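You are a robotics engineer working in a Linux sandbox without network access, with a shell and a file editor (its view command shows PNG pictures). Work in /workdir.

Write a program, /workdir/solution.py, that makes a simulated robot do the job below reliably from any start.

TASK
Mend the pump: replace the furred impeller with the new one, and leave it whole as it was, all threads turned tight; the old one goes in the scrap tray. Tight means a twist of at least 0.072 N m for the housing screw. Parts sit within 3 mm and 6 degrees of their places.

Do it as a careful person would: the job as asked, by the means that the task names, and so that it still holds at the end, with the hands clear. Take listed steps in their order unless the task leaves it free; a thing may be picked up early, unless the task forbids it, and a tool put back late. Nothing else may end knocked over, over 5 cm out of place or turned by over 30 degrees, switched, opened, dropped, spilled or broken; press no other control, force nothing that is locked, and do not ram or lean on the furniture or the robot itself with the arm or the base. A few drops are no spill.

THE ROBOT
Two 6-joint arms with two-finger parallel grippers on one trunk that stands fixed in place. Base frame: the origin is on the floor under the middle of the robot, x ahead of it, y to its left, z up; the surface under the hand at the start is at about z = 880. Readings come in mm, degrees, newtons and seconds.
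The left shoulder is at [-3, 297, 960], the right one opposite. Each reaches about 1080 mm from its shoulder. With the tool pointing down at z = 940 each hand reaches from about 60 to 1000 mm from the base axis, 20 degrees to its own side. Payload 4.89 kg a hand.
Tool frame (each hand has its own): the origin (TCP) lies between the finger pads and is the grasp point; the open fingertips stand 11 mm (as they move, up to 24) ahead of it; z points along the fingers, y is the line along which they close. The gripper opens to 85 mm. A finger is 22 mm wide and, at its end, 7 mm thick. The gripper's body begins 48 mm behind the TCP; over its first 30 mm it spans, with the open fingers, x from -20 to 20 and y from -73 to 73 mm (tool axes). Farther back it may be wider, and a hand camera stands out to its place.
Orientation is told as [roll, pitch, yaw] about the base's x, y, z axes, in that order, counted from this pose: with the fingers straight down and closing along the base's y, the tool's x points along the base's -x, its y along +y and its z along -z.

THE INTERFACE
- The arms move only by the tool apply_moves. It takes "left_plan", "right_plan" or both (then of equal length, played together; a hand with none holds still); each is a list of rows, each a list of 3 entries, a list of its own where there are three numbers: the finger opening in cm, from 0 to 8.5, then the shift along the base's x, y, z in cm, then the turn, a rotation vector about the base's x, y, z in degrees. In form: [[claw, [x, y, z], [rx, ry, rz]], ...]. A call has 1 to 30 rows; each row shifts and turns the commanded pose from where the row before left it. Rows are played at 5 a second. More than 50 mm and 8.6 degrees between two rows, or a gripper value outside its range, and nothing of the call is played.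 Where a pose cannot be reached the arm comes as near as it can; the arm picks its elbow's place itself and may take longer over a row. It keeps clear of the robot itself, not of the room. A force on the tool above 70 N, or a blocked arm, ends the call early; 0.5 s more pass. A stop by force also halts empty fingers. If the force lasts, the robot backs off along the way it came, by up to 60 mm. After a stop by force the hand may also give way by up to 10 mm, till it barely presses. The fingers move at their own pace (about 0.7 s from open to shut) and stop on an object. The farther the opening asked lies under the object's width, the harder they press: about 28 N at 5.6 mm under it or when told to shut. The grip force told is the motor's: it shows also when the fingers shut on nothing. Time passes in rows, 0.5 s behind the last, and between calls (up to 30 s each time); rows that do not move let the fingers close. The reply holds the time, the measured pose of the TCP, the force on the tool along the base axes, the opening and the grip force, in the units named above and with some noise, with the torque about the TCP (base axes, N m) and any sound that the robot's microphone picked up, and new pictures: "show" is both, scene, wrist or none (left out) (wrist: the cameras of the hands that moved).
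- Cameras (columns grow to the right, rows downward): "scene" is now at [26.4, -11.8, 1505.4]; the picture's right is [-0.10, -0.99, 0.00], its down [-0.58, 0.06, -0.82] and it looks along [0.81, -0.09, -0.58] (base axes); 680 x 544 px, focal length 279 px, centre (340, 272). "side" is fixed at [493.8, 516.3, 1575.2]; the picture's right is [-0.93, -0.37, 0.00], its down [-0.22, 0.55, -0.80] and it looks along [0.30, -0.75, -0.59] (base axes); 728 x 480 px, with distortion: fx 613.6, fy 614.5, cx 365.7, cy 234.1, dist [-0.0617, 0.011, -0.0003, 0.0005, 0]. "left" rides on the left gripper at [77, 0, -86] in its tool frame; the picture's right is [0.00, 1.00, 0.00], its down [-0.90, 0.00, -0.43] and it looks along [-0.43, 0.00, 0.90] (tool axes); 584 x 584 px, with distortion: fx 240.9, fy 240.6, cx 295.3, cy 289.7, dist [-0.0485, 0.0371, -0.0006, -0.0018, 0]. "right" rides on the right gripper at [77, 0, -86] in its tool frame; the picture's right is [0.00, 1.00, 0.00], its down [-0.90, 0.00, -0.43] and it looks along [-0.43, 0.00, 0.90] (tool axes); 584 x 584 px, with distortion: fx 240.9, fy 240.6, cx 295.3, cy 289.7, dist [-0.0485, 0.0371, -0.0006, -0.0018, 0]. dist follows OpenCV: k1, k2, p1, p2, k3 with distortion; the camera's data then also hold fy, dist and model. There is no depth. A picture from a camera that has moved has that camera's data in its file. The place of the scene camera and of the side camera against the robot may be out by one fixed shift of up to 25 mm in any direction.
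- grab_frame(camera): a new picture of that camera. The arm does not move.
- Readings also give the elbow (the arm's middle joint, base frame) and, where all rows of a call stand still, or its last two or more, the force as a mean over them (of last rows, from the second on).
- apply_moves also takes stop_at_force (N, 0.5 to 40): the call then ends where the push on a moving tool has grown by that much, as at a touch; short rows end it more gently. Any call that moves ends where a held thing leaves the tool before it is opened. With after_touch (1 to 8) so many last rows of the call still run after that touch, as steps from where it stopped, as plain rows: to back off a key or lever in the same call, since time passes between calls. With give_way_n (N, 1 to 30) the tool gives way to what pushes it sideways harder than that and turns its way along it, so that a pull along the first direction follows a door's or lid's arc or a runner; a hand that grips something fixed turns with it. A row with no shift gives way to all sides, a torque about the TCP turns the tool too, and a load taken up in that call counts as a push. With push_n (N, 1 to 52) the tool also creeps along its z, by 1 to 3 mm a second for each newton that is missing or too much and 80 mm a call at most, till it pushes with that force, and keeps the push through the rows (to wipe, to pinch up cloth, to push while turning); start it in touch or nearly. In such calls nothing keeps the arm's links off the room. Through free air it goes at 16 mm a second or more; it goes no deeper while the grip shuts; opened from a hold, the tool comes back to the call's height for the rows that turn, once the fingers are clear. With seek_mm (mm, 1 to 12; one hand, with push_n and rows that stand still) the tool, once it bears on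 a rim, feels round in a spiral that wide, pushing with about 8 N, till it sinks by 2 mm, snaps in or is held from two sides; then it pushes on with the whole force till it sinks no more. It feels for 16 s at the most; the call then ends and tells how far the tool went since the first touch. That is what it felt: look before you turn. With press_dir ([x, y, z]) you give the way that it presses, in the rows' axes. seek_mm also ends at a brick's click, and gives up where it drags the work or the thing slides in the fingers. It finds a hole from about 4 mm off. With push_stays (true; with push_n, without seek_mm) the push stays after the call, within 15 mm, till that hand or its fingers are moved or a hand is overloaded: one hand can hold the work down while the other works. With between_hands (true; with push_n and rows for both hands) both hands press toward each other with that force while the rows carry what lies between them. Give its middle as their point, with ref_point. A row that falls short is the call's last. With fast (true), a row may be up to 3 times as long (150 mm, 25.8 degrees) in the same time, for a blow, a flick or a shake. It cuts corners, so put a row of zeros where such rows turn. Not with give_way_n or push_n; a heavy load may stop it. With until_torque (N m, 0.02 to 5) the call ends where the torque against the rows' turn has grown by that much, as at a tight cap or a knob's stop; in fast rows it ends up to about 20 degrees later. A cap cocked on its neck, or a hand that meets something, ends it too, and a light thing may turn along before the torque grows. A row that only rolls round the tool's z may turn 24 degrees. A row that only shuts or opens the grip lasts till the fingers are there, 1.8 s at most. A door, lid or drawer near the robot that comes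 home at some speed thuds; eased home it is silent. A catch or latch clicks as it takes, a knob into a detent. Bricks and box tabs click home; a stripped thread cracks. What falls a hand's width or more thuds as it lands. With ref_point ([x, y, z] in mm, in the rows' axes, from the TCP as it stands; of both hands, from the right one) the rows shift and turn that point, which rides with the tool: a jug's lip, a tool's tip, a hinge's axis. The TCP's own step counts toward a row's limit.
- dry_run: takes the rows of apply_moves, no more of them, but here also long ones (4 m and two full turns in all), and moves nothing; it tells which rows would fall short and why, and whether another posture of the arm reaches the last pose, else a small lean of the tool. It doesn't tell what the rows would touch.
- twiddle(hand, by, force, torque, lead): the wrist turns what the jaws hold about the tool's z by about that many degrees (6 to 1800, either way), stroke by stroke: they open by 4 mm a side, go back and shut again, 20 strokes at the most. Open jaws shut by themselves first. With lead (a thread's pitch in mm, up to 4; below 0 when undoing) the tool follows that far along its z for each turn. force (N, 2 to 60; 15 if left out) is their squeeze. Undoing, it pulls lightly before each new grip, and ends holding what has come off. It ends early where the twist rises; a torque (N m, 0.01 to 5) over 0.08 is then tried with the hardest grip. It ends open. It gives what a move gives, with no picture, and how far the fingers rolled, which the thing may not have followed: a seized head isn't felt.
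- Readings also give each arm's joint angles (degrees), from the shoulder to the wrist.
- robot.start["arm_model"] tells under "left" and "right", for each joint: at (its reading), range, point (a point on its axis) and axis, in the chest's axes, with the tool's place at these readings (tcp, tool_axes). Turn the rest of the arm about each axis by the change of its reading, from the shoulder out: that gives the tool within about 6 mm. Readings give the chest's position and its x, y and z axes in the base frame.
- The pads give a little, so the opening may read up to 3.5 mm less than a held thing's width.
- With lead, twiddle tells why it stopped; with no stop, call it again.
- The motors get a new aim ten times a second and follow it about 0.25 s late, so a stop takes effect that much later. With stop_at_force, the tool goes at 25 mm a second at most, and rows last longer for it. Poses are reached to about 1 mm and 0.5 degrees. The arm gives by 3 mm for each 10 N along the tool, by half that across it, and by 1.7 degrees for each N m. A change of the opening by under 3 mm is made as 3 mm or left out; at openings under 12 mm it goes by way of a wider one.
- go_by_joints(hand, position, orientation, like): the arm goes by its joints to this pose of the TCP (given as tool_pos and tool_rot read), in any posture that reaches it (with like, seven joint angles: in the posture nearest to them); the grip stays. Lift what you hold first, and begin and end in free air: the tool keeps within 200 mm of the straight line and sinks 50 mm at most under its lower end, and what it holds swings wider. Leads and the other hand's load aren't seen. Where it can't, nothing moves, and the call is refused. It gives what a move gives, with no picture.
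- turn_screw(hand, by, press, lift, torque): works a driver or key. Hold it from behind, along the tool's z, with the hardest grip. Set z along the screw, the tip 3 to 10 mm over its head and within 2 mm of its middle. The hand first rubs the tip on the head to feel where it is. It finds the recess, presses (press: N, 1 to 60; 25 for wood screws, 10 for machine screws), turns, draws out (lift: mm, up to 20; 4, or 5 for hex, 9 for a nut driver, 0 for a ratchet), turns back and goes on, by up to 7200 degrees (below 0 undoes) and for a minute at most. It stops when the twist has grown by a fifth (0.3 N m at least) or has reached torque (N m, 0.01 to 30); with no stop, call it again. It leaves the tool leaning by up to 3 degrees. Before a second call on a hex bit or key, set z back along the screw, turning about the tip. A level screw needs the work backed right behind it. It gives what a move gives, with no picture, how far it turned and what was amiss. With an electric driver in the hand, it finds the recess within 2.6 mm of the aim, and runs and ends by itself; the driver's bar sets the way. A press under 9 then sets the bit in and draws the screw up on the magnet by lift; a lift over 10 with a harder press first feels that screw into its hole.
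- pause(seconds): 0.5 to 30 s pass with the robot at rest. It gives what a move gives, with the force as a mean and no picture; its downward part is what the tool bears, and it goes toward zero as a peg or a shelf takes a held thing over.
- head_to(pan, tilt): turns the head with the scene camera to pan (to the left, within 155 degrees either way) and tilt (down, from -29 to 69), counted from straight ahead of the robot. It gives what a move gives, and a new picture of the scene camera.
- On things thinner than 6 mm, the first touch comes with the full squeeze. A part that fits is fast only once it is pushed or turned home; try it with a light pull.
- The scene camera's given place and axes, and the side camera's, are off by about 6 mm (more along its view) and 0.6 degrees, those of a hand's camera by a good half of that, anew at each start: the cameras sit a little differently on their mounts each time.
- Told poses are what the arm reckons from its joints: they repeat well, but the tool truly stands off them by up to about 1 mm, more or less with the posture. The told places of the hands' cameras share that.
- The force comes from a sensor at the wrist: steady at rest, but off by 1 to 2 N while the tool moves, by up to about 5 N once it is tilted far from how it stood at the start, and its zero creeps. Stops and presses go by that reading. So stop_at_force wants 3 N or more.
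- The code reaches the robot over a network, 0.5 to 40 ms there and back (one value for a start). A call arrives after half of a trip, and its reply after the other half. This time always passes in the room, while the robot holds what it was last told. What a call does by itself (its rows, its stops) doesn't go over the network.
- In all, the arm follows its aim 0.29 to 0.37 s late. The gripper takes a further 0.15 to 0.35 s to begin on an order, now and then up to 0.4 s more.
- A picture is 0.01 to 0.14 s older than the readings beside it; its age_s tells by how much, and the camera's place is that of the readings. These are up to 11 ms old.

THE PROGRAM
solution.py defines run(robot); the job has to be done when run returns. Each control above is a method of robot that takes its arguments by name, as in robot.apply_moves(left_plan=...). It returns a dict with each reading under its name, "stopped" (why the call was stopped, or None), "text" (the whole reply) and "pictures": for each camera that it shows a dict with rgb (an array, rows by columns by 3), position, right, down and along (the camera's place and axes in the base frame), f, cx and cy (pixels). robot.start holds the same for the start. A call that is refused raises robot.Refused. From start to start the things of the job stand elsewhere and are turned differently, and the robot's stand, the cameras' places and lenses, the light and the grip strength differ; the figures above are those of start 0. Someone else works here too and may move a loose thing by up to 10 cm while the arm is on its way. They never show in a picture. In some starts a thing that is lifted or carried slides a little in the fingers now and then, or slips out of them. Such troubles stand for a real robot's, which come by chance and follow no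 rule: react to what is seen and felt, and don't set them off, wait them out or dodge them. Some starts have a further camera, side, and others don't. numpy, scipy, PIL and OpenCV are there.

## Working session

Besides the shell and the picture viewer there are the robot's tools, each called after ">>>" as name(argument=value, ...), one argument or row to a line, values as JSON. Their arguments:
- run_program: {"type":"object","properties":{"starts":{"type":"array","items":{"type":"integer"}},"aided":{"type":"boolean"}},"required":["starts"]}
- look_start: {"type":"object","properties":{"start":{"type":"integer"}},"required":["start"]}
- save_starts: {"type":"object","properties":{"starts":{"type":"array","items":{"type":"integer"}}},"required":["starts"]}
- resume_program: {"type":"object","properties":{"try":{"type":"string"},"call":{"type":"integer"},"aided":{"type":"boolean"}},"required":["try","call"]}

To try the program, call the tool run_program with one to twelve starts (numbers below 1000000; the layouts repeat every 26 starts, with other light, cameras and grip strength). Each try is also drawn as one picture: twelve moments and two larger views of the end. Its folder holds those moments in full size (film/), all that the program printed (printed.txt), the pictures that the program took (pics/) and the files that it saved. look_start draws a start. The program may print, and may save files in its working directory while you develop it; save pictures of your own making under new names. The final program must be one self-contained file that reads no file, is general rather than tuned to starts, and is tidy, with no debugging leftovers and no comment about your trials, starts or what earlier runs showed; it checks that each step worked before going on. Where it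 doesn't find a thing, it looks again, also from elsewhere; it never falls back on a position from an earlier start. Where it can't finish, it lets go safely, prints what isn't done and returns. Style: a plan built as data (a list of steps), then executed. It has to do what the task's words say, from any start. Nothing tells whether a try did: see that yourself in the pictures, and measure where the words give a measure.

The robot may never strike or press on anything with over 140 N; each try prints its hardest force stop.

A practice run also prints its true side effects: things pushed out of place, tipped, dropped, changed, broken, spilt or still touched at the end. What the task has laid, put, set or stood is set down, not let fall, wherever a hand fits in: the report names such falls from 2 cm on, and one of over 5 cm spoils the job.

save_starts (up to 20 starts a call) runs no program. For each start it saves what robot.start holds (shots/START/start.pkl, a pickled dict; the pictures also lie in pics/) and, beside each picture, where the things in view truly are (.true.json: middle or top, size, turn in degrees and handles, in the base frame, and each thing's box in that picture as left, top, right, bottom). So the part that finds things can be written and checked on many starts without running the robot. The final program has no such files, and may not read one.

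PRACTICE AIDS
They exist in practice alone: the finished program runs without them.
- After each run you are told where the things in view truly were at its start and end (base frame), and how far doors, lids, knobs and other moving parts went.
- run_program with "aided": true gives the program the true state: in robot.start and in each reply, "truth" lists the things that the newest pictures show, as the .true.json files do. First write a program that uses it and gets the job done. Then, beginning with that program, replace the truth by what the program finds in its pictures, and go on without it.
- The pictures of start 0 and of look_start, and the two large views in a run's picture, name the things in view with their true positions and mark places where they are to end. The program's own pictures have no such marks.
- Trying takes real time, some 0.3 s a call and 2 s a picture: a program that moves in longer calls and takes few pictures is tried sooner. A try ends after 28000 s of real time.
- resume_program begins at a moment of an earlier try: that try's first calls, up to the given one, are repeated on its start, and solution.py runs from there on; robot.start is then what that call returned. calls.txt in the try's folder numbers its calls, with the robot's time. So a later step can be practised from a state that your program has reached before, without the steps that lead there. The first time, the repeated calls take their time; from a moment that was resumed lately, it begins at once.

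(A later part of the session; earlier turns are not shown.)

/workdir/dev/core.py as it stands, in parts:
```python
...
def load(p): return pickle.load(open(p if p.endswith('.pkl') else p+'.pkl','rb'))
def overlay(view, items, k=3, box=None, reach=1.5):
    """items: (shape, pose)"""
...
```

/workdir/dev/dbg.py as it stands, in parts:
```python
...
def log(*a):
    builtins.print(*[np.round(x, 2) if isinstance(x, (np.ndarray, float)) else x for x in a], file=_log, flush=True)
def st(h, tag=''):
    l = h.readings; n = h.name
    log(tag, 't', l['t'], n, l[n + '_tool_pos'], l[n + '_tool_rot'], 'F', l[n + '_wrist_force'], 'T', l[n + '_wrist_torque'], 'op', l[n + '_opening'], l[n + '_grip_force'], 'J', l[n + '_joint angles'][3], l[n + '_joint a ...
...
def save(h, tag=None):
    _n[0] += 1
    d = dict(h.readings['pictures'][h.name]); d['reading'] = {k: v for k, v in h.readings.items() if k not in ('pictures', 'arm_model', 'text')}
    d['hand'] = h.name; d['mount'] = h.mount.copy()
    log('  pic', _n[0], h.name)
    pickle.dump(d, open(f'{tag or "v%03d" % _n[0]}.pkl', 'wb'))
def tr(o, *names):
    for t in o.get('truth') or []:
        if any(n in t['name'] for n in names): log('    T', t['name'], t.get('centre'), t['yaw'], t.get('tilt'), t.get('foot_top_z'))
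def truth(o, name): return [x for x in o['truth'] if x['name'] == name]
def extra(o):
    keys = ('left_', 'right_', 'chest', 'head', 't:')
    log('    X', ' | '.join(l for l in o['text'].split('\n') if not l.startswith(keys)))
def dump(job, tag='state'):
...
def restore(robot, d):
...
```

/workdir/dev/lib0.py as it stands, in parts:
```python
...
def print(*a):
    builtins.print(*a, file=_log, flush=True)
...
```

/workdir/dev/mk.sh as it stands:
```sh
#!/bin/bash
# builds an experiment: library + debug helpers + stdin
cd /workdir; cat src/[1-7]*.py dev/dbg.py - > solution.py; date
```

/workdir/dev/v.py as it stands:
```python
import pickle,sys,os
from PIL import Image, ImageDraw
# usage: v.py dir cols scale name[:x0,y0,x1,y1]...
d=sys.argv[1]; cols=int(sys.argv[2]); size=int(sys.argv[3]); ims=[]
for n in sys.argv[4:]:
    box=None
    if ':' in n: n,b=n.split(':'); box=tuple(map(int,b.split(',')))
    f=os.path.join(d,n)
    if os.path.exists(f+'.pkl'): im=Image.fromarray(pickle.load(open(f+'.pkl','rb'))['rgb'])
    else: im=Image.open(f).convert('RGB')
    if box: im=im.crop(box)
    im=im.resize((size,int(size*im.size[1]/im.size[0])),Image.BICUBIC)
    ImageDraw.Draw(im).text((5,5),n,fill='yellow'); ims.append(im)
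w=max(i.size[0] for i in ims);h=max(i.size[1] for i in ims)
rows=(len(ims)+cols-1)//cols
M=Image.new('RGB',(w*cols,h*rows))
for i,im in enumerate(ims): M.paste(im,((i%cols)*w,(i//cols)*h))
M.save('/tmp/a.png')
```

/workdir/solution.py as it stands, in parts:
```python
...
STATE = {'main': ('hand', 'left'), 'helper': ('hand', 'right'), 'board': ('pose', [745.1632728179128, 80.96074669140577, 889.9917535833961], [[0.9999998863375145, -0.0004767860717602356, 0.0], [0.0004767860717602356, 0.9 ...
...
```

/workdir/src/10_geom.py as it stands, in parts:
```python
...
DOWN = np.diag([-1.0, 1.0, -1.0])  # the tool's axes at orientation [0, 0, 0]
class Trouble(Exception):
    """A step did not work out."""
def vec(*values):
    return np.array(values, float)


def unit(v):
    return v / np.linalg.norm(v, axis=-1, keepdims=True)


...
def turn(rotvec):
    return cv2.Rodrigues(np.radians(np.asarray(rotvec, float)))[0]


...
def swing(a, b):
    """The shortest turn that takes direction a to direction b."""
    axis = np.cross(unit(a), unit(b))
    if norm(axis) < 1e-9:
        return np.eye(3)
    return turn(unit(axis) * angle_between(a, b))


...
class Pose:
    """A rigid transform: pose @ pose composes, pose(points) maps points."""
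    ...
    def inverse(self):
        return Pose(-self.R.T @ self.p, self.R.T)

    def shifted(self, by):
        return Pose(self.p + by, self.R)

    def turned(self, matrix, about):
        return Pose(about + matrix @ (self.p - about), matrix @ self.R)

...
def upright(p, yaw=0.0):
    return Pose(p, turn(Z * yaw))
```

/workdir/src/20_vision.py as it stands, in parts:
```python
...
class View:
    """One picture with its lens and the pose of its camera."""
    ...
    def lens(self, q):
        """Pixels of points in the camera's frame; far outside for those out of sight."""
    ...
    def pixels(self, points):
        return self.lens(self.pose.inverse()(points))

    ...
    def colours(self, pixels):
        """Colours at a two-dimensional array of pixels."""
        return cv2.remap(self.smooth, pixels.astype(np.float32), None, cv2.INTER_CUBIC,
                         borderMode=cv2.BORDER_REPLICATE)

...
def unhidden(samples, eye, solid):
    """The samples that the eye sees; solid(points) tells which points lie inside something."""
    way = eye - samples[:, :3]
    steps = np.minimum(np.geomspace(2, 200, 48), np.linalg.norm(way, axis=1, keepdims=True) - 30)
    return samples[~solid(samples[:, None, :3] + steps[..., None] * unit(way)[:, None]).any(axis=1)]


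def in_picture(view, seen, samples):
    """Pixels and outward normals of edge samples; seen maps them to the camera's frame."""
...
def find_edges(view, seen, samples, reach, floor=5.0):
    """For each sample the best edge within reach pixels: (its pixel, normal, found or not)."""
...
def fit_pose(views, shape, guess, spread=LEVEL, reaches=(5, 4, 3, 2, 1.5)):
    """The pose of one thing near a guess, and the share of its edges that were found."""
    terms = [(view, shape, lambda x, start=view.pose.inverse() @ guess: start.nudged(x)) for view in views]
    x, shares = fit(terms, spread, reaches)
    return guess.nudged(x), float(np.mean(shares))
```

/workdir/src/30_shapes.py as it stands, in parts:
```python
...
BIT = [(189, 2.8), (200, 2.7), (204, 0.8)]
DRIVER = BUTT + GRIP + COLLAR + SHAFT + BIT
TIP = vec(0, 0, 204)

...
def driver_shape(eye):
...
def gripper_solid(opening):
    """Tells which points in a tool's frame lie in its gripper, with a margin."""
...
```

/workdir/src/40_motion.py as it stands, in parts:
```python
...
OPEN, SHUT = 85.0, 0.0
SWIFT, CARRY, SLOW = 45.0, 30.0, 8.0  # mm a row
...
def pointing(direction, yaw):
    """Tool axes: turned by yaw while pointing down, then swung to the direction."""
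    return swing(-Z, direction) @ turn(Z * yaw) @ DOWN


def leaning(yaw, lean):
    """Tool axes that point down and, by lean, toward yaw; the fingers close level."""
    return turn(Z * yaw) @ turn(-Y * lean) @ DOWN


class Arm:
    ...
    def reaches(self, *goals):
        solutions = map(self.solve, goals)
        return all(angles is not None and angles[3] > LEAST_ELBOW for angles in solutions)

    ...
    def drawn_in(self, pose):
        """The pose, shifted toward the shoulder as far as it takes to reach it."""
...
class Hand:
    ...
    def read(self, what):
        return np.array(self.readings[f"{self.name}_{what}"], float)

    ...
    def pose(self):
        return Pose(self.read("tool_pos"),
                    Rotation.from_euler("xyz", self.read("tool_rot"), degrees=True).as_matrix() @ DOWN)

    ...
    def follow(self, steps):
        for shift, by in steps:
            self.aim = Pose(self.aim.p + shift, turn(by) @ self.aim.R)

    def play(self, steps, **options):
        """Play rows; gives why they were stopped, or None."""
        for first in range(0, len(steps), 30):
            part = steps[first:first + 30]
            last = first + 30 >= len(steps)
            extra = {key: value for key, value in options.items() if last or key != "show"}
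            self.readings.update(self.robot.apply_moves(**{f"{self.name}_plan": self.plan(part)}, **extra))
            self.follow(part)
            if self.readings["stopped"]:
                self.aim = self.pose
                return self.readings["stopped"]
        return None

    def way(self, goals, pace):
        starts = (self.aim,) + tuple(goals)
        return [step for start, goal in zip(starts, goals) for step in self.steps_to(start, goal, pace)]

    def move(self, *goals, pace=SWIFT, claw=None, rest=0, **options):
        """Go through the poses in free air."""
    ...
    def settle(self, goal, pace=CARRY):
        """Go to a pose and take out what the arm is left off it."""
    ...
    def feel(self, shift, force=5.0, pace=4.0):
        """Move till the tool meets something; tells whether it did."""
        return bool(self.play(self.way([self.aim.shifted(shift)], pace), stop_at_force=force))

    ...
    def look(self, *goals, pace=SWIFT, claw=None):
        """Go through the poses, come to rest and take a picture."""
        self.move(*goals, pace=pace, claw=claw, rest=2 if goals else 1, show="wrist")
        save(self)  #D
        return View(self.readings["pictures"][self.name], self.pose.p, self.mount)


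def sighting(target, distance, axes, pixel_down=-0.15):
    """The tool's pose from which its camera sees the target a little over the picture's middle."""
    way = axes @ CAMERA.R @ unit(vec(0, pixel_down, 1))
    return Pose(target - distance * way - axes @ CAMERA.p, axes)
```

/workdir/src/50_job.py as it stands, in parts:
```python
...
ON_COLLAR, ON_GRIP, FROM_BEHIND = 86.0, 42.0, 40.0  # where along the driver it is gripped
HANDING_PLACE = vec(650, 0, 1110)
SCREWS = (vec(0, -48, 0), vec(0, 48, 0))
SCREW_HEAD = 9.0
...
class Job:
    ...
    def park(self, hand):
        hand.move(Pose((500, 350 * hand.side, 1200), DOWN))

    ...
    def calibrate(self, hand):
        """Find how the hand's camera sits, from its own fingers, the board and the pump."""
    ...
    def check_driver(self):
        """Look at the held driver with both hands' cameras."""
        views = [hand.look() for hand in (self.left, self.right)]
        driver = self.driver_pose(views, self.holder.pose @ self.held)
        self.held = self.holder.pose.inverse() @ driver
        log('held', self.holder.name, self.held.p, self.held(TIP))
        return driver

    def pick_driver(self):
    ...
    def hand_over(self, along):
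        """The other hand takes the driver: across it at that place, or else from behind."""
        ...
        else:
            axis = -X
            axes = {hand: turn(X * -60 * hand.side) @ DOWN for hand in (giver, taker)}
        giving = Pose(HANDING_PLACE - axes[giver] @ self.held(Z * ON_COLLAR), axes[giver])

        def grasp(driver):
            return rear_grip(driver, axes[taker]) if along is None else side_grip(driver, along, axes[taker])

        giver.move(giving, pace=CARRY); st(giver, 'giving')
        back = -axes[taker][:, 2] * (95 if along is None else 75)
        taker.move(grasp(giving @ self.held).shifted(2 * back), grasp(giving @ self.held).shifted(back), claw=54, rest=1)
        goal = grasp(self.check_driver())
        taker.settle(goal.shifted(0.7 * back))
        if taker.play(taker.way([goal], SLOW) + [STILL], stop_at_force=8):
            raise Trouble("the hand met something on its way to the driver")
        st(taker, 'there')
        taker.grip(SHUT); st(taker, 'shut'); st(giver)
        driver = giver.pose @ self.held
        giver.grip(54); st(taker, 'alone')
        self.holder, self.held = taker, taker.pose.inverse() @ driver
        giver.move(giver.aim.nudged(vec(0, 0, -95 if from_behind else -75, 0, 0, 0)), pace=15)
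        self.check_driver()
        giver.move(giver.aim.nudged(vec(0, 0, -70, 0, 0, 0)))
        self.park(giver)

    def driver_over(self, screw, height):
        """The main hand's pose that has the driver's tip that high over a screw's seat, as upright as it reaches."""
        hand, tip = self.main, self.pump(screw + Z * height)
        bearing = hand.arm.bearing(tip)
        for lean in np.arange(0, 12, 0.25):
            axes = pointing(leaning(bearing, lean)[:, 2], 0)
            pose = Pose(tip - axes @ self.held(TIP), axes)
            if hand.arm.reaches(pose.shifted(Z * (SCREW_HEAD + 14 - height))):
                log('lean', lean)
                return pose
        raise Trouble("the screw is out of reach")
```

```bash
cd /workdir; cat runs/$(ls runs | tail -1)/log.txt
```

```text
yaw 0.0 J7 19.8
back t 76.0 left [745.0, 33.2, 1134.7] [0.0, 0.4, -134.9] F [-0.3, -0.3, -0.8] T [0.03, -0.04, 0.0] op 29.3 20.8 J 28.0 -115.2 
      tip [745.5   33.4  971.02]
    X left joints allow a turn about the tool's z of: [60.0, -290.0]
touch t 77.4 left [744.6, 33.2, 1128.3] [0.5, 0.0, -134.9] F [-0.7, -0.8, 0.2] T [-0.14, -0.07, 0.0] op 29.3 21.0 J 30.9 -115.3 stopped in row 4 (left hand): the force on the tool changed by as much as was asked; the commanded pose now lies on the row's line, as far along as the tool got
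      tip [745.3   31.58 964.63]
    X left joints allow a turn about the tool's z of: [60.0, -290.0] | stopped in row 4 (left hand): the force on the tool changed by as much as was asked; the commanded pose now lies on the row's line, as far along as the tool got
turned t 80.9 left [743.7, 31.6, 1127.6] [-0.5, 0.8, 145.0] F [-1.4, -0.6, 8.4] T [-0.03, 0.22, -0.02] op 29.3 20.8 J 31.8 164.8 
      tip [745.73  31.66 963.93]
    X left joints allow a turn about the tool's z of: [340.0, -10.0]
    T housing screw [745.0, 128.0, 957.0] -90.0 0 [949.0, 965.0]
    T housing screw [745.0, 32.0, 957.0] 151.0 0 [949.0, 965.0]
    T pump motor [745.0, 80.0, 934.0] -90.0 0 [890.0, 978.0]
back t 84.4 left [744.2, 34.4, 1130.1] [0.6, 0.7, -134.9] F [-0.9, -0.1, 0.1] T [0.02, 0.05, -0.01] op 29.3 21.2 J 31.5 -115.2 
      tip [746.52  33.99 966.44]
    X left joints allow a turn about the tool's z of: [60.0, -290.0]
touch t 85.4 left [743.9, 34.5, 1130.1] [0.7, 0.7, -134.8] F [-0.6, 0.3, 0.6] T [-0.07, -0.01, -0.01] op 29.3 20.3 J 32.0 -115.1 stopped in row 3 (left hand): the force on the tool changed by as much as was asked; the commanded pose now lies on the row's line, as far along as the tool got
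      tip [746.42  33.9  966.44]
    X left joints allow a turn about the tool's z of: [60.0, -290.0] | stopped in row 3 (left hand): the force on the tool changed by as much as was asked; the commanded pose now lies on the row's line, as far along as the tool got
turned t 88.9 left [744.2, 32.9, 1127.9] [-0.2, 0.5, 145.4] F [-2.2, -1.1, 6.6] T [-0.12, 0.34, -0.01] op 29.3 20.7 J 31.0 165.1 
      tip [745.04  32.75 964.22]
    X left joints allow a turn about the tool's z of: [340.0, -10.0]
    T housing screw [745.0, 128.0, 957.0] -90.0 0 [949.0, 965.0]
    T housing screw [745.0, 32.0, 958.0] -24.0 0 [950.0, 966.0]
    T pump motor [745.0, 80.0, 934.0] -90.0 0 [890.0, 978.0]
back t 92.4 left [744.1, 35.3, 1130.8] [0.1, 0.6, -134.9] F [-0.8, 0.0, -0.4] T [0.0, -0.08, 0.01] op 29.3 20.6 J 30.3 -115.2 
      tip [745.2   35.7  967.12]
    X left joints allow a turn about the tool's z of: [60.0, -290.0]
touch t 93.4 left [744.0, 35.4, 1130.8] [0.2, 0.6, -134.8] F [-0.7, 0.2, 0.5] T [-0.03, -0.05, 0.0] op 29.3 21.0 J 30.5 -115.1 stopped in row 2 (left hand): the force on the tool changed by as much as was asked; the commanded pose now lies on the row's line, as far along as the tool got
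      tip [745.31  35.6  967.13]
    X left joints allow a turn about the tool's z of: [60.0, -290.0] | stopped in row 2 (left hand): the force on the tool changed by as much as was asked; the commanded pose now lies on the row's line, as far along as the tool got
turned t 97.0 left [743.4, 34.9, 1130.8] [-0.2, 0.0, 145.1] F [-2.4, -0.5, 8.4] T [-0.04, 0.21, -0.02] op 29.3 20.7 J 29.8 164.7 
      tip [743.07  35.56 967.12]
    X left joints allow a turn about the tool's z of: [340.0, -10.0]
    T housing screw [745.0, 128.0, 957.0] -90.0 0 [949.0, 965.0]
    T housing screw [745.0, 32.0, 958.0] 4.0 0 [950.0, 966.0]
    T pump motor [745.0, 80.0, 934.0] -90.0 0 [890.0, 978.0]
back t 100.7 left [745.6, 32.9, 1133.2] [-0.5, 0.5, -135.0] F [0.3, 0.0, -0.9] T [0.01, 0.03, 0.0] op 29.3 21.2 J 26.7 -115.1 
      tip [745.29  34.31 969.53]
    X left joints allow a turn about the tool's z of: [60.0, -290.0]
touch t 102.0 left [745.6, 33.0, 1128.7] [0.0, 0.2, -135.1] F [-0.1, -0.8, -0.3] T [-0.13, -0.03, 0.01] op 29.3 20.9 J 29.1 -115.4 stopped in row 4 (left hand): the force on the tool changed by as much as was asked; the commanded pose now lies on the row's line, as far along as the tool got
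      tip [745.7   32.79 965.02]
    X left joints allow a turn about the tool's z of: [60.0, -290.0] | stopped in row 4 (left hand): the force on the tool changed by as much as was asked; the commanded pose now lies on the row's line, as far along as the tool got
turned t 105.5 left [744.9, 31.5, 1128.4] [-0.4, 0.3, 145.1] F [-1.8, -1.3, 7.2] T [-0.22, 0.23, 0.0] op 29.3 20.7 J 30.1 164.9 
      tip [745.6   32.14 964.72]
    X left joints allow a turn about the tool's z of: [340.0, -10.0]
    T housing screw [745.0, 128.0, 957.0] -90.0 0 [949.0, 965.0]
    T housing screw [745.0, 32.0, 958.0] -113.0 0 [950.0, 966.0]
    T pump motor [745.0, 80.0, 934.0] -90.0 0 [890.0, 978.0]
back t 109.1 left [745.7, 33.4, 1130.8] [-0.1, 0.4, -134.8] F [0.2, -1.1, 1.8] T [-0.06, -0.04, 0.01] op 29.3 21.1 J 28.7 -115.1 
      tip [746.    33.8  967.12]
    X left joints allow a turn about the tool's z of: [60.0, -290.0]
```

```bash
cd /workdir; cat > /tmp/r.py <<'E'
def run(robot):
    job = restore(robot, STATE); h = job.main; o = job.helper
    tip = job.held(TIP)
    def T(tag):
        st(h, tag); log('      tip', h.pose(tip)); extra(h.readings)
    def scene(): tr(robot.grab_frame(camera='scene'), 'housing screw', 'motor')
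    h.aim = h.pose
    T('start')
    c = job.pump(SCREWS[0] + Z * 14)
    g = sighting(c, 150, leaning(60, 25))
    o.move(g.shifted(vec(-80, -120, 60)), g.shifted(vec(-20, -30, 0)), claw=OPEN, pace=CARRY); o.look(); st(o)
    for k in range(3):
        job.readings.update(robot.turn_screw(hand=h.name, by=-1500, press=10, lift=4)); T('turned')
        h.aim = h.pose
        scene(); o.look()
E
(echo "STATE = $(cat runs/009_start22/over.txt)"; cat /tmp/r.py) | dev/mk.sh
```

```text
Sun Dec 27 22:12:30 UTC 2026
```

>>> resume_program(
  try="009_start22",
  call=42,
  aided=true,
)

```text
start 22: the program ran to its end; ended at 243 s after 12 calls; force stops 0; side effects: drainpump driver is still touched; picture: runs/011_start22/film.png
truly, at the start (base frame, mm): new impeller middle [725.0, -50.0, 903.0], turned -90.0 degrees; strainer middle [745.0, 80.0, 981.0], turned -90.0 degrees; pump housing middle [736.0, 80.0, 998.0], turned -90.0 degrees; housing screw middle [745.0, 128.0, 957.0], turned -90.0 degrees; housing screw middle [745.0, 32.0, 957.0], turned -90.0 degrees; furred impeller middle [745.0, 80.0, 969.0], turned -90.0 degrees; drainpump scrap top [755.0, 270.0, 894.0], turned -90.0 degrees; scrap tray middle [755.0, 270.0, 904.0], turned -90.0 degrees; pump motor middle [745.0, 80.0, 934.0], turned -90.0 degrees
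truly, at the end (base frame, mm): new impeller middle [725.0, -50.0, 903.0], turned -90.0 degrees; strainer middle [745.0, 80.0, 981.0], turned -90.0 degrees; pump housing middle [736.0, 80.0, 998.0], turned -90.0 degrees; housing screw middle [745.0, 32.0, 960.0], turned -158.0 degrees; drainpump scrap top [755.0, 270.0, 894.0], turned -90.0 degrees; cross screwdriver middle [722.0, 36.0, 1063.0], turned -52.0 degrees; pump motor middle [745.0, 80.0, 934.0], turned -90.0 degrees; drain pump job board middle [755.0, 80.0, 893.0], turned -90.0 degrees; scrap tray middle [755.0, 270.0, 904.0], turned -90.0 degrees; drain pump leaflet middle [1012.0, 150.0, 1013.0], turned -91.0 degrees; washed stamp middle [900.0, -260.0, 915.0], turned -90.0 degrees; ticket printer power switch middle [1054.0, -200.0, 944.0], turned to -0.0 degrees (shut 0.0, open 24.0); ticket printer middle [1150.0, -160.0, 935.0], turned -90.0 degrees
truly, parts that move: ticket printer power switch turns from 0 (shut) to 24 (open) degrees: -0 at the start, -0 to -0 on the way, -0 at the end; ticket printer print key slides from 0 (shut) to 3 (open) mm: -0 at the start, -0 to -0 on the way, -0 at the end
```

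```bash
cd /workdir; R=runs/$(ls runs | tail -1); cat $R/log.txt; python3 dev/v.py $R 4 390 v001 v002 v003 v004 v001:220,180,380,340 v002:220,180,380,340 v003:220,180,380,340 v004:220,180,380,340
```

```text
start t 177.4 left [745.3, 31.7, 1130.4] [0.2, -0.1, -0.4] F [-0.1, 0.3, -1.0] T [-0.05, -0.02, 0.0] op 29.3 21.3 J 28.3 19.4 
      tip [746.24  32.48 966.72]
    X 
  pic 1 right
 t 182.3 right [727.3, 4.2, 1037.6] [-0.1, -28.5, 59.5] F [-9.2, -15.4, 0.9] T [1.8, -1.13, -0.22] op 85.3 0.0 J 77.8 -38.9 
turned t 195.2 left [739.4, 42.5, 1133.0] [-0.2, -2.0, -44.0] F [-9.7, 9.2, -0.5] T [-0.31, -0.24, -0.48] op 29.3 21.1 J 36.7 -25.2 the grip bears no more twist
      tip [743.73  37.82 969.44]
    X turned: -22.0 | stopped: the grip bears no more twist
    T housing screw [745.0, 32.0, 960.0] -158.0 0 [952.0, 968.0]
    T pump motor [745.0, 80.0, 934.0] -90.0 0 [890.0, 978.0]
  pic 2 right
turned t 219.2 left [723.8, 48.0, 1125.3] [-1.0, -1.1, -24.4] F [-7.9, 5.6, 0.2] T [-0.2, -0.21, -0.36] op 29.3 20.8 J 42.7 -5.6 the bit has left its recess
      tip [726.16  44.03 961.69]
    X turned: -50.0 | stopped: the bit has left its recess
    T housing screw [745.0, 32.0, 960.0] -158.0 0 [952.0, 968.0]
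    T pump motor [745.0, 80.0, 934.0] -90.0 0 [890.0, 978.0]
  pic 3 right
turned t 241.8 left [715.7, 44.5, 1124.3] [-1.2, -1.5, -17.7] F [-6.2, 4.1, 0.6] T [-0.19, -0.13, -0.34] op 29.3 21.2 J 45.6 1.5 the grip bears no more twist
      tip [719.43  39.94 960.73]
    X turned: -17.0 | stopped: the grip bears no more twist
    T housing screw [745.0, 32.0, 960.0] -158.0 0 [952.0, 968.0]
    T pump motor [745.0, 80.0, 934.0] -90.0 0 [890.0, 978.0]
  pic 4 right
```

View /tmp/a.png

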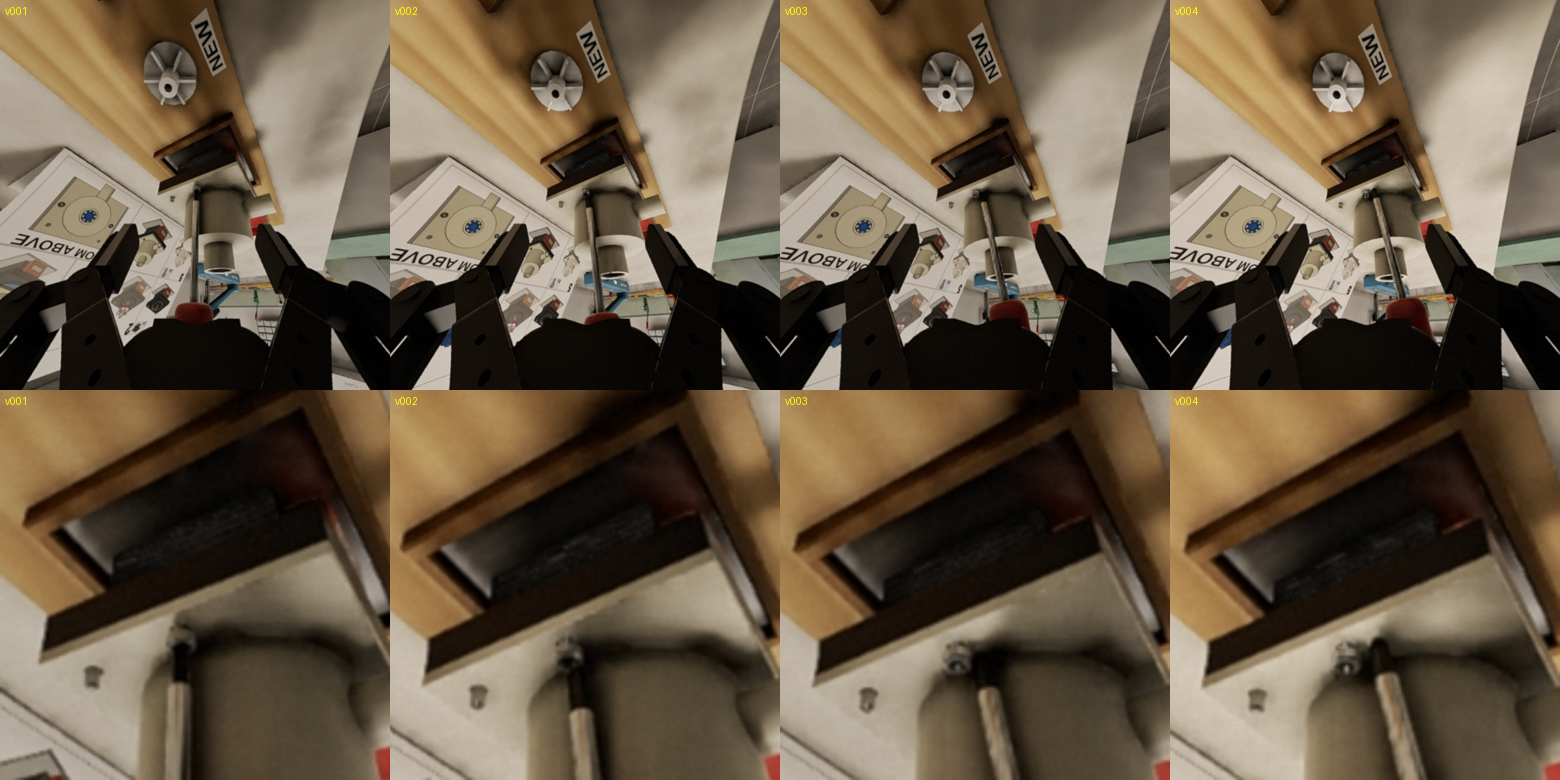

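```bash
cd /workdir; cat > /tmp/r.py <<'E'
def run(robot):
    job = restore(robot, STATE); h = job.main; o = job.helper
    tip = job.held(TIP)
    def T(tag):
        st(h, tag); log('      tip', h.pose(tip)); extra(h.readings)
    def scene(): tr(robot.grab_frame(camera='scene'), 'housing screw', 'motor')
    h.aim = h.pose
    T('start')
    for k in range(3):
        job.readings.update(robot.turn_screw(hand=h.name, by=-1500, press=10, lift=4)); T('turned')
        h.aim = h.pose
        scene(); h.look()
        if job.readings['stopped']: break
E
(echo "STATE = $(cat runs/009_start22/over.txt)"; cat /tmp/r.py) | dev/mk.sh
```

```text
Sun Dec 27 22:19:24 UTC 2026
```

>>> resume_program(
  try="009_start22",
  call=42,
  aided=true,
)

```text
start 22: the program ran to its end; ended at 312 s after 10 calls; force stops 0; side effects: drainpump driver is still touched; picture: runs/012_start22/film.png
truly, at the start (base frame, mm): new impeller middle [725.0, -50.0, 903.0], turned -90.0 degrees; strainer middle [745.0, 80.0, 981.0], turned -90.0 degrees; pump housing middle [736.0, 80.0, 998.0], turned -90.0 degrees; housing screw middle [745.0, 128.0, 957.0], turned -90.0 degrees; housing screw middle [745.0, 32.0, 957.0], turned -90.0 degrees; furred impeller middle [745.0, 80.0, 969.0], turned -90.0 degrees; drainpump scrap top [755.0, 270.0, 894.0], turned -90.0 degrees; scrap tray middle [755.0, 270.0, 904.0], turned -90.0 degrees; pump motor middle [745.0, 80.0, 934.0], turned -90.0 degrees
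truly, at the end (base frame, mm): new impeller middle [725.0, -50.0, 903.0], turned -90.0 degrees; strainer middle [745.0, 80.0, 981.0], turned -90.0 degrees; pump housing middle [736.0, 80.0, 998.0], turned -90.0 degrees; housing screw middle [745.0, 32.0, 962.0], turned -55.0 degrees; drainpump scrap top [755.0, 270.0, 894.0], turned -90.0 degrees; cross screwdriver middle [748.0, 34.0, 1075.0], turned 22.0 degrees; pump motor middle [745.0, 80.0, 934.0], turned -90.0 degrees; drain pump job board middle [755.0, 80.0, 893.0], turned -90.0 degrees; drain pump leaflet middle [1012.0, 150.0, 1013.0], turned -91.0 degrees; scrap tray middle [755.0, 270.0, 904.0], turned -90.0 degrees; washed stamp middle [900.0, -260.0, 915.0], turned -90.0 degrees; ticket printer power switch middle [1054.0, -200.0, 944.0], turned to -0.0 degrees (shut 0.0, open 24.0); ticket printer print key middle [1095.0, -198.0, 992.0], slid to -0.0 (shut 0.0, open 3.0)
truly, parts that move: ticket printer power switch turns from 0 (shut) to 24 (open) degrees: -0 at the start, -0 to -0 on the way, -0 at the end; ticket printer print key slides from 0 (shut) to 3 (open) mm: -0 at the start, -0 to -0 on the way, -0 at the end
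```

```bash
cd /workdir; R=runs/$(ls runs | tail -1); cat $R/log.txt
```

```text
start t 177.4 left [745.3, 31.7, 1130.4] [0.2, -0.1, -0.4] F [-0.1, 0.3, -1.0] T [-0.05, -0.02, 0.0] op 29.3 20.2 J 28.3 19.4 
      tip [746.24  32.48 966.72]
    X 
turned t 223.2 left [744.8, 31.5, 1135.8] [0.4, 0.0, -23.5] F [0.0, -0.2, -0.8] T [0.02, 0.0, 0.0] op 29.3 21.2 J 27.0 -3.6 
      tip [745.94  32.49 972.13]
    X turned: -552.0
    T housing screw [745.0, 32.0, 961.0] -8.0 0 [953.0, 969.0]
    T pump motor [745.0, 80.0, 934.0] -90.0 0 [890.0, 978.0]
  pic 1 left
turned t 260.2 left [744.9, 33.0, 1136.7] [0.2, -0.1, 112.8] F [0.1, 0.4, -0.7] T [-0.06, 0.02, 0.0] op 29.3 20.8 J 26.3 132.4 it comes no further out
      tip [743.81  33.56 973.02]
    X turned: -785.0 | stopped: it comes no further out
    T housing screw [745.0, 32.0, 962.0] 34.0 0 [954.0, 970.0]
    T pump motor [745.0, 80.0, 934.0] -90.0 0 [890.0, 978.0]
  pic 2 left
turned t 310.9 left [744.0, 31.6, 1136.5] [-0.2, 0.0, 114.3] F [0.1, 0.7, -0.7] T [-0.12, 0.02, -0.01] op 29.3 21.2 J 27.3 134.1 it comes no further out
      tip [744.06  32.34 972.82]
    X turned: -473.0 | stopped: it comes no further out
    T housing screw [745.0, 32.0, 962.0] -55.0 0 [954.0, 970.0]
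    T pump motor [745.0, 80.0, 934.0] -90.0 0 [890.0, 978.0]
  pic 3 left
```

```bash
cd /workdir/dev; cat >> core.py <<'E'
def rv(run,i):
    p=load(f'/workdir/runs/{run}/v{i:03d}'); h=p['hand']; v=View(p,np.array(p['reading'][h+'_tool_pos']),p['mount']); v.reading=p['reading']; v.hand=h
    return v
def tool_of(v,h):
    r=v.reading; return Pose(r[h+'_tool_pos'],Rotation.from_euler('xyz',r[h+'_tool_rot'],degrees=True).as_matrix()@DOWN)
def log(*a): print(*[np.round(x, 2) if isinstance(x, (np.ndarray, float)) else x for x in a])
E
cat > t13.py <<'E'
from core import *
def shape_for(D,v):
    def shape(eye):
        s=driver_shape(eye)
        for h in ('left','right'):
            T=tool_of(v,h).inverse()@D; g=gripper_solid(v.reading[h+'_opening'])
            s=unhidden(s,eye,lambda p:g(T(p)))
        return s
    return shape
def held(p,t): 
    z=unit(vec(*t)-vec(*p)); return Pose(p,swing(Z,z))
cases=[('009_start22',10,11,'left',held((-1.15,-.27,-40.3),(-.65,.22,163.7))),('009_start4',8,9,'right',held((-41.25,.49,9.44),(162.7,-.84,10.3))),
 ('009_start4',10,11,'left',held((-86.6,-.85,5.87),(117.4,.16,6.16))),('009_start4',14,15,'right',held((1.03,-.42,-41.08),(.34,3.89,162.9)))]
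def rect(v,D,k=7):
    eye=D.inverse()(v.pose.p); t=unit(eye*vec(1,1,0)); a=np.cross(Z,t)
    s=np.arange(-10,215,1/k); r=np.arange(-22,22,1/k)
    pts=D(s[None,:,None]*Z+r[:,None,None]*a)
    im=v.colours(v.pixels(pts)).clip(0,255); im=(255*(im/255)**.6).astype(np.uint8)
    return im
ims=[]
rows=[]
for run,a,b,h,H in cases:
    vs=[rv(run,a),rv(run,b)]; D=tool_of(vs[0],h)@H
    D,sh=fit_pose(vs,shape_for(D,vs[0]),D,vec(4,4,4,3,3,0),(3,2,1.5))
    for v in vs:
        seen=v.pose.inverse()@D; s=shape_for(D,v)(seen.inverse().p)
        px,n=in_picture(v,seen,s); g,_,f=find_edges(v,seen,s,3,8)
        per=np.sum((v.lens(seen(s[:,:3]+s[:,6:9]))-px)*n,1); d=np.sum((g-px)*n,1)/per
        rows.append(np.c_[s[:,2],np.abs(s[:,8])==1,d*np.where(np.abs(s[:,8])==1,s[:,8],1)][f])
        ims.append(overlay(v,[(shape_for(D,v),D)],900))
R=np.vstack(rows)
for lo,hi in zip([0,1,3,6,14.4,35,56,66,77.4,81,84,88,93,98,101,102.05,150,188.9,195,200,202],[1,3,6,14.4,35,56,66,77.4,81,84,88,93,98,101,102.05,150,188.9,195,200,202,205]):
    m=(R[:,0]>=lo)&(R[:,0]<hi)&(R[:,1]==0)
    if m.any(): print(lo,hi,m.sum(),np.percentile(R[m,2],[25,50,75]).round(2))
for z in (14.5,77.5,189):
    m=(abs(R[:,0]-z)<.01)&(R[:,1]==1); print('ring',z,m.sum(),np.percentile(R[m,2],[25,50,75]).round(2))
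W=sum(i.shape[1] for i in ims); M=np.zeros((max(i.shape[0] for i in ims),W,3),np.uint8); x=0
for i in ims: M[:i.shape[0],x:x+i.shape[1]]=i; x+=i.shape[1]
Image.fromarray(M).save('/tmp/a.png')
E
python3 t13.py
```

```text
3 6 12 [-0.22  0.52  0.87]
6 14.4 23 [0.26 0.6  0.83]
14.4 35 32 [-0.11  0.04  0.18]
35 56 32 [-0.39 -0.09  0.08]
56 66 31 [-0.57 -0.4   0.27]
66 77.4 34 [-0.61 -0.37 -0.08]
77.4 81 25 [-0.54 -0.44 -0.35]
81 84 26 [-0.74 -0.41 -0.2 ]
84 88 36 [-0.49 -0.27 -0.13]
88 93 49 [-0.34 -0.05  0.07]
93 98 59 [0.06 0.17 0.36]
98 101 40 [0.27 0.66 0.96]
101 102.05 16 [-0.38 -0.07  0.26]
102.05 150 168 [-0.28 -0.    0.16]
150 188.9 129 [-0.57 -0.05  0.03]
188.9 195 77 [-0.51 -0.02  0.09]
195 200 60 [-0.54 -0.01  0.12]
200 202 15 [-0.42 -0.08  0.28]
202 205 15 [0.13 0.51 0.75]
ring 14.5 11 [1.38 2.4  2.62]
ring 77.5 60 [-0.33  0.01  0.38]
ring 189 68 [-0.31 -0.04  0.03]
```

View /tmp/a.png

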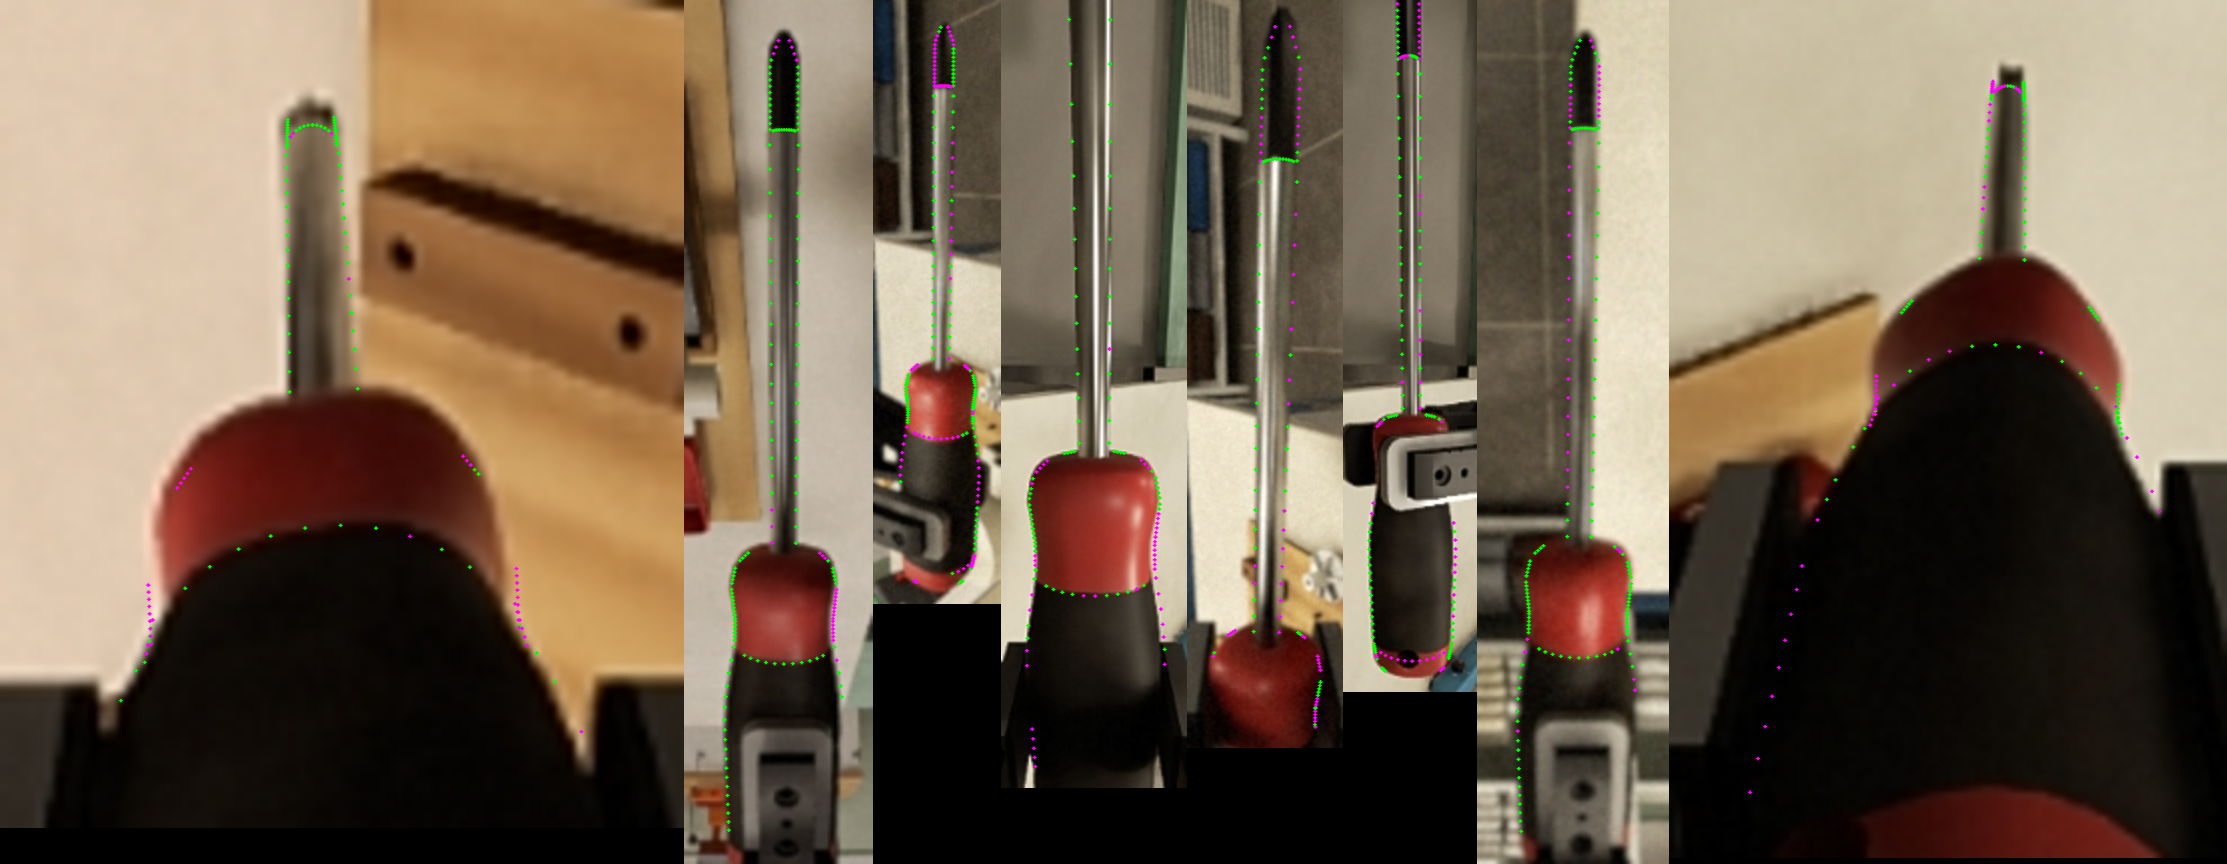

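```bash
cd /workdir; python3 - <<'E'
p='src/30_shapes.py'; s=open(p).read()
a=s.index('BUTT = '); b=s.index('DRIVER = ')
s=s[:a]+'''BUTT = [(0, 6), (1, 10), (3, 13.3), (6, 15.4), (16.3, 16.3)]
GRIP = [(16.3, 16.3), (54, 16.1), (66, 14.6), (77.5, 12.4)]
COLLAR = [(77.5, 12.4), (84, 12.1), (93, 13.2), (98, 12.4), (101, 9.4), (102, 5)]
SHAFT = [(102.1, 2.9), (189, 2.9)]
BIT = [(189, 2.8), (200, 2.7), (202.5, 2.0), (204.5, 0.8)]
'''+s[b:].replace('TIP = vec(0, 0, 204)','TIP = vec(0, 0, 204.5)')
open(p,'w').write(s)
p='src/40_motion.py'; s=open(p).read()
s=s.replace('''            self.follow(part)
            if self.readings["stopped"]:
                self.aim = self.pose
                return self.readings["stopped"]
''','''            self.follow(part)
            if self.readings["stopped"]:
                self.aim = self.pose
                return self.readings["stopped"]
''')
open(p,'w').write(s)
p='src/50_job.py'; s=open(p).read()
a=s.index("        giver.move(giving, pace=CARRY)"); b=s.index("        if taker.play(taker.way([goal], SLOW)")
s=s[:a]+'''        giver.move(giving, pace=CARRY); st(giver, 'giving')
        back = -axes[taker][:, 2] * (95 if along is None else 75)
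        looking = grasp(giving @ self.held).shifted(back)
        if along is None:
            looking = looking.turned(turn(looking.R[:, 1] * -30), HANDING_PLACE)
        taker.move(looking.shifted(back), looking, claw=54, rest=1)
        goal = grasp(self.check_driver())
        taker.settle(goal.shifted(0.7 * back))
'''+s[b:]
a=s.index("    def driver_over")
s=s[:a]+'''    def driver_over(self, screw, height):
        """The main hand's pose that has the driver's tip that high over a screw's seat, as upright as it reaches."""
        hand, tip = self.main, self.pump(screw + Z * height)
        bearing = hand.arm.bearing(tip)
        for lean in np.arange(0, 12, 0.25):
            axes = pointing(leaning(bearing, lean)[:, 2], 0)
            pose = Pose(tip - axes @ self.held(TIP), axes)
            if hand.arm.reaches(pose.shifted(Z * (SCREW_HEAD + 12 - height))):
                return pose
        raise Trouble("the screw is out of reach")

    def tip_height(self):
        return float(self.pump.inverse()(self.main.pose(self.held(TIP)))[2])

    def aim_at(self, screw, height):
        """Set the driver's tip over a screw, by the housing as the hand's own camera sees it."""
        hand = self.main
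        hand.settle(self.driver_over(screw, height), pace=SLOW)
        pump, share = fit_pose([hand.look()], housing_shape, self.pump, vec(2, 2, 0, 0, 0, 1), (4, 3, 2, 1.5))
        log('pump', pump.p - self.pump.p, pump.yaw, share)  #D
        self.pump = pump
        hand.settle(self.driver_over(screw, height), pace=SLOW)
        st(hand, 'aimed'); log('   miss', hand.pose(self.held(TIP)) - self.pump(screw + Z * height))  #D

    def go_to_screw(self, screw):
        hand = self.main
        over = self.driver_over(screw, SCREW_HEAD + 10)
        side = self.pump.R @ unit(screw)
        hand.move(hand.arm.drawn_in(over.shifted(vec(-110, 0, 85) + 25 * side)),
                  hand.arm.drawn_in(over.shifted(vec(-45, 0, 30) + 20 * side)), over.shifted(8 * side), pace=20)

    def leave_screw(self, screw):
        hand = self.main
        over = self.driver_over(screw, SCREW_HEAD + 12)
        side = self.pump.R @ unit(screw)
        hand.move(over, pace=SLOW)
        hand.move(over.shifted(8 * side), hand.arm.drawn_in(over.shifted(vec(-45, 0, 30) + 20 * side)),
                  hand.arm.drawn_in(over.shifted(vec(-110, 0, 85) + 25 * side)), pace=20)

    def drive(self, screw, by, **options):
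        hand = self.main
        self.readings.update(self.robot.turn_screw(hand=hand.name, by=by, press=10, lift=4, **options))
        hand.aim = hand.pose
        st(hand, 'driven'); extra(self.readings); log('   tip', self.pump.inverse()(hand.pose(self.held(TIP))) - screw)  #D
        tr(self.robot.grab_frame(camera='scene'), 'housing screw')  #D
        return self.readings["stopped"]

    def head_height(self, screw):
        hand = self.main
        self.aim_at(screw, SCREW_HEAD + 10)
        hand.feel(hand.aim.R[:, 2] * 14, 3.5, pace=2.0)
        height = self.tip_height()
        log('head', height)  #D
        hand.settle(self.driver_over(screw, height + 6), pace=SLOW)
        return height

    def undo(self, screw):
        self.go_to_screw(screw)
        for _ in range(6):
            self.head_height(screw)
            stopped = self.drive(screw, -2400)
            self.main.move(self.main.aim.shifted(Z * 4), pace=SLOW)
            if stopped and "no further" in stopped:
                break
        self.head_height(screw)
        self.leave_screw(screw)
'''
open(p,'w').write(s)
E
dev/mk.sh <<'E'
def run(robot):
    job = Job(robot)
    H = np.array(truth(robot.start, 'pump housing')[0]['centre']) + [9, 0, 0]
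    job.board = upright((H[0], H[1], 890))
    job.main, job.helper = (job.right, job.left) if H[1] < 0 else (job.left, job.right)
    job.calibrate(job.helper); job.calibrate(job.main)
    if job.main is job.left: job.park(job.left)
    job.pick_driver()
    if job.main is job.right: job.hand_over(ON_COLLAR)
    job.hand_over(None)
    dump(job, 'held')
    job.undo(SCREWS[1]); dump(job, 'one')
    job.undo(SCREWS[0]); dump(job, 'two')
    job.hand_over(ON_COLLAR)
    job.park(job.helper)
    dump(job, 'free')
E
```

```text
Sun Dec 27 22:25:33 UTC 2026
```

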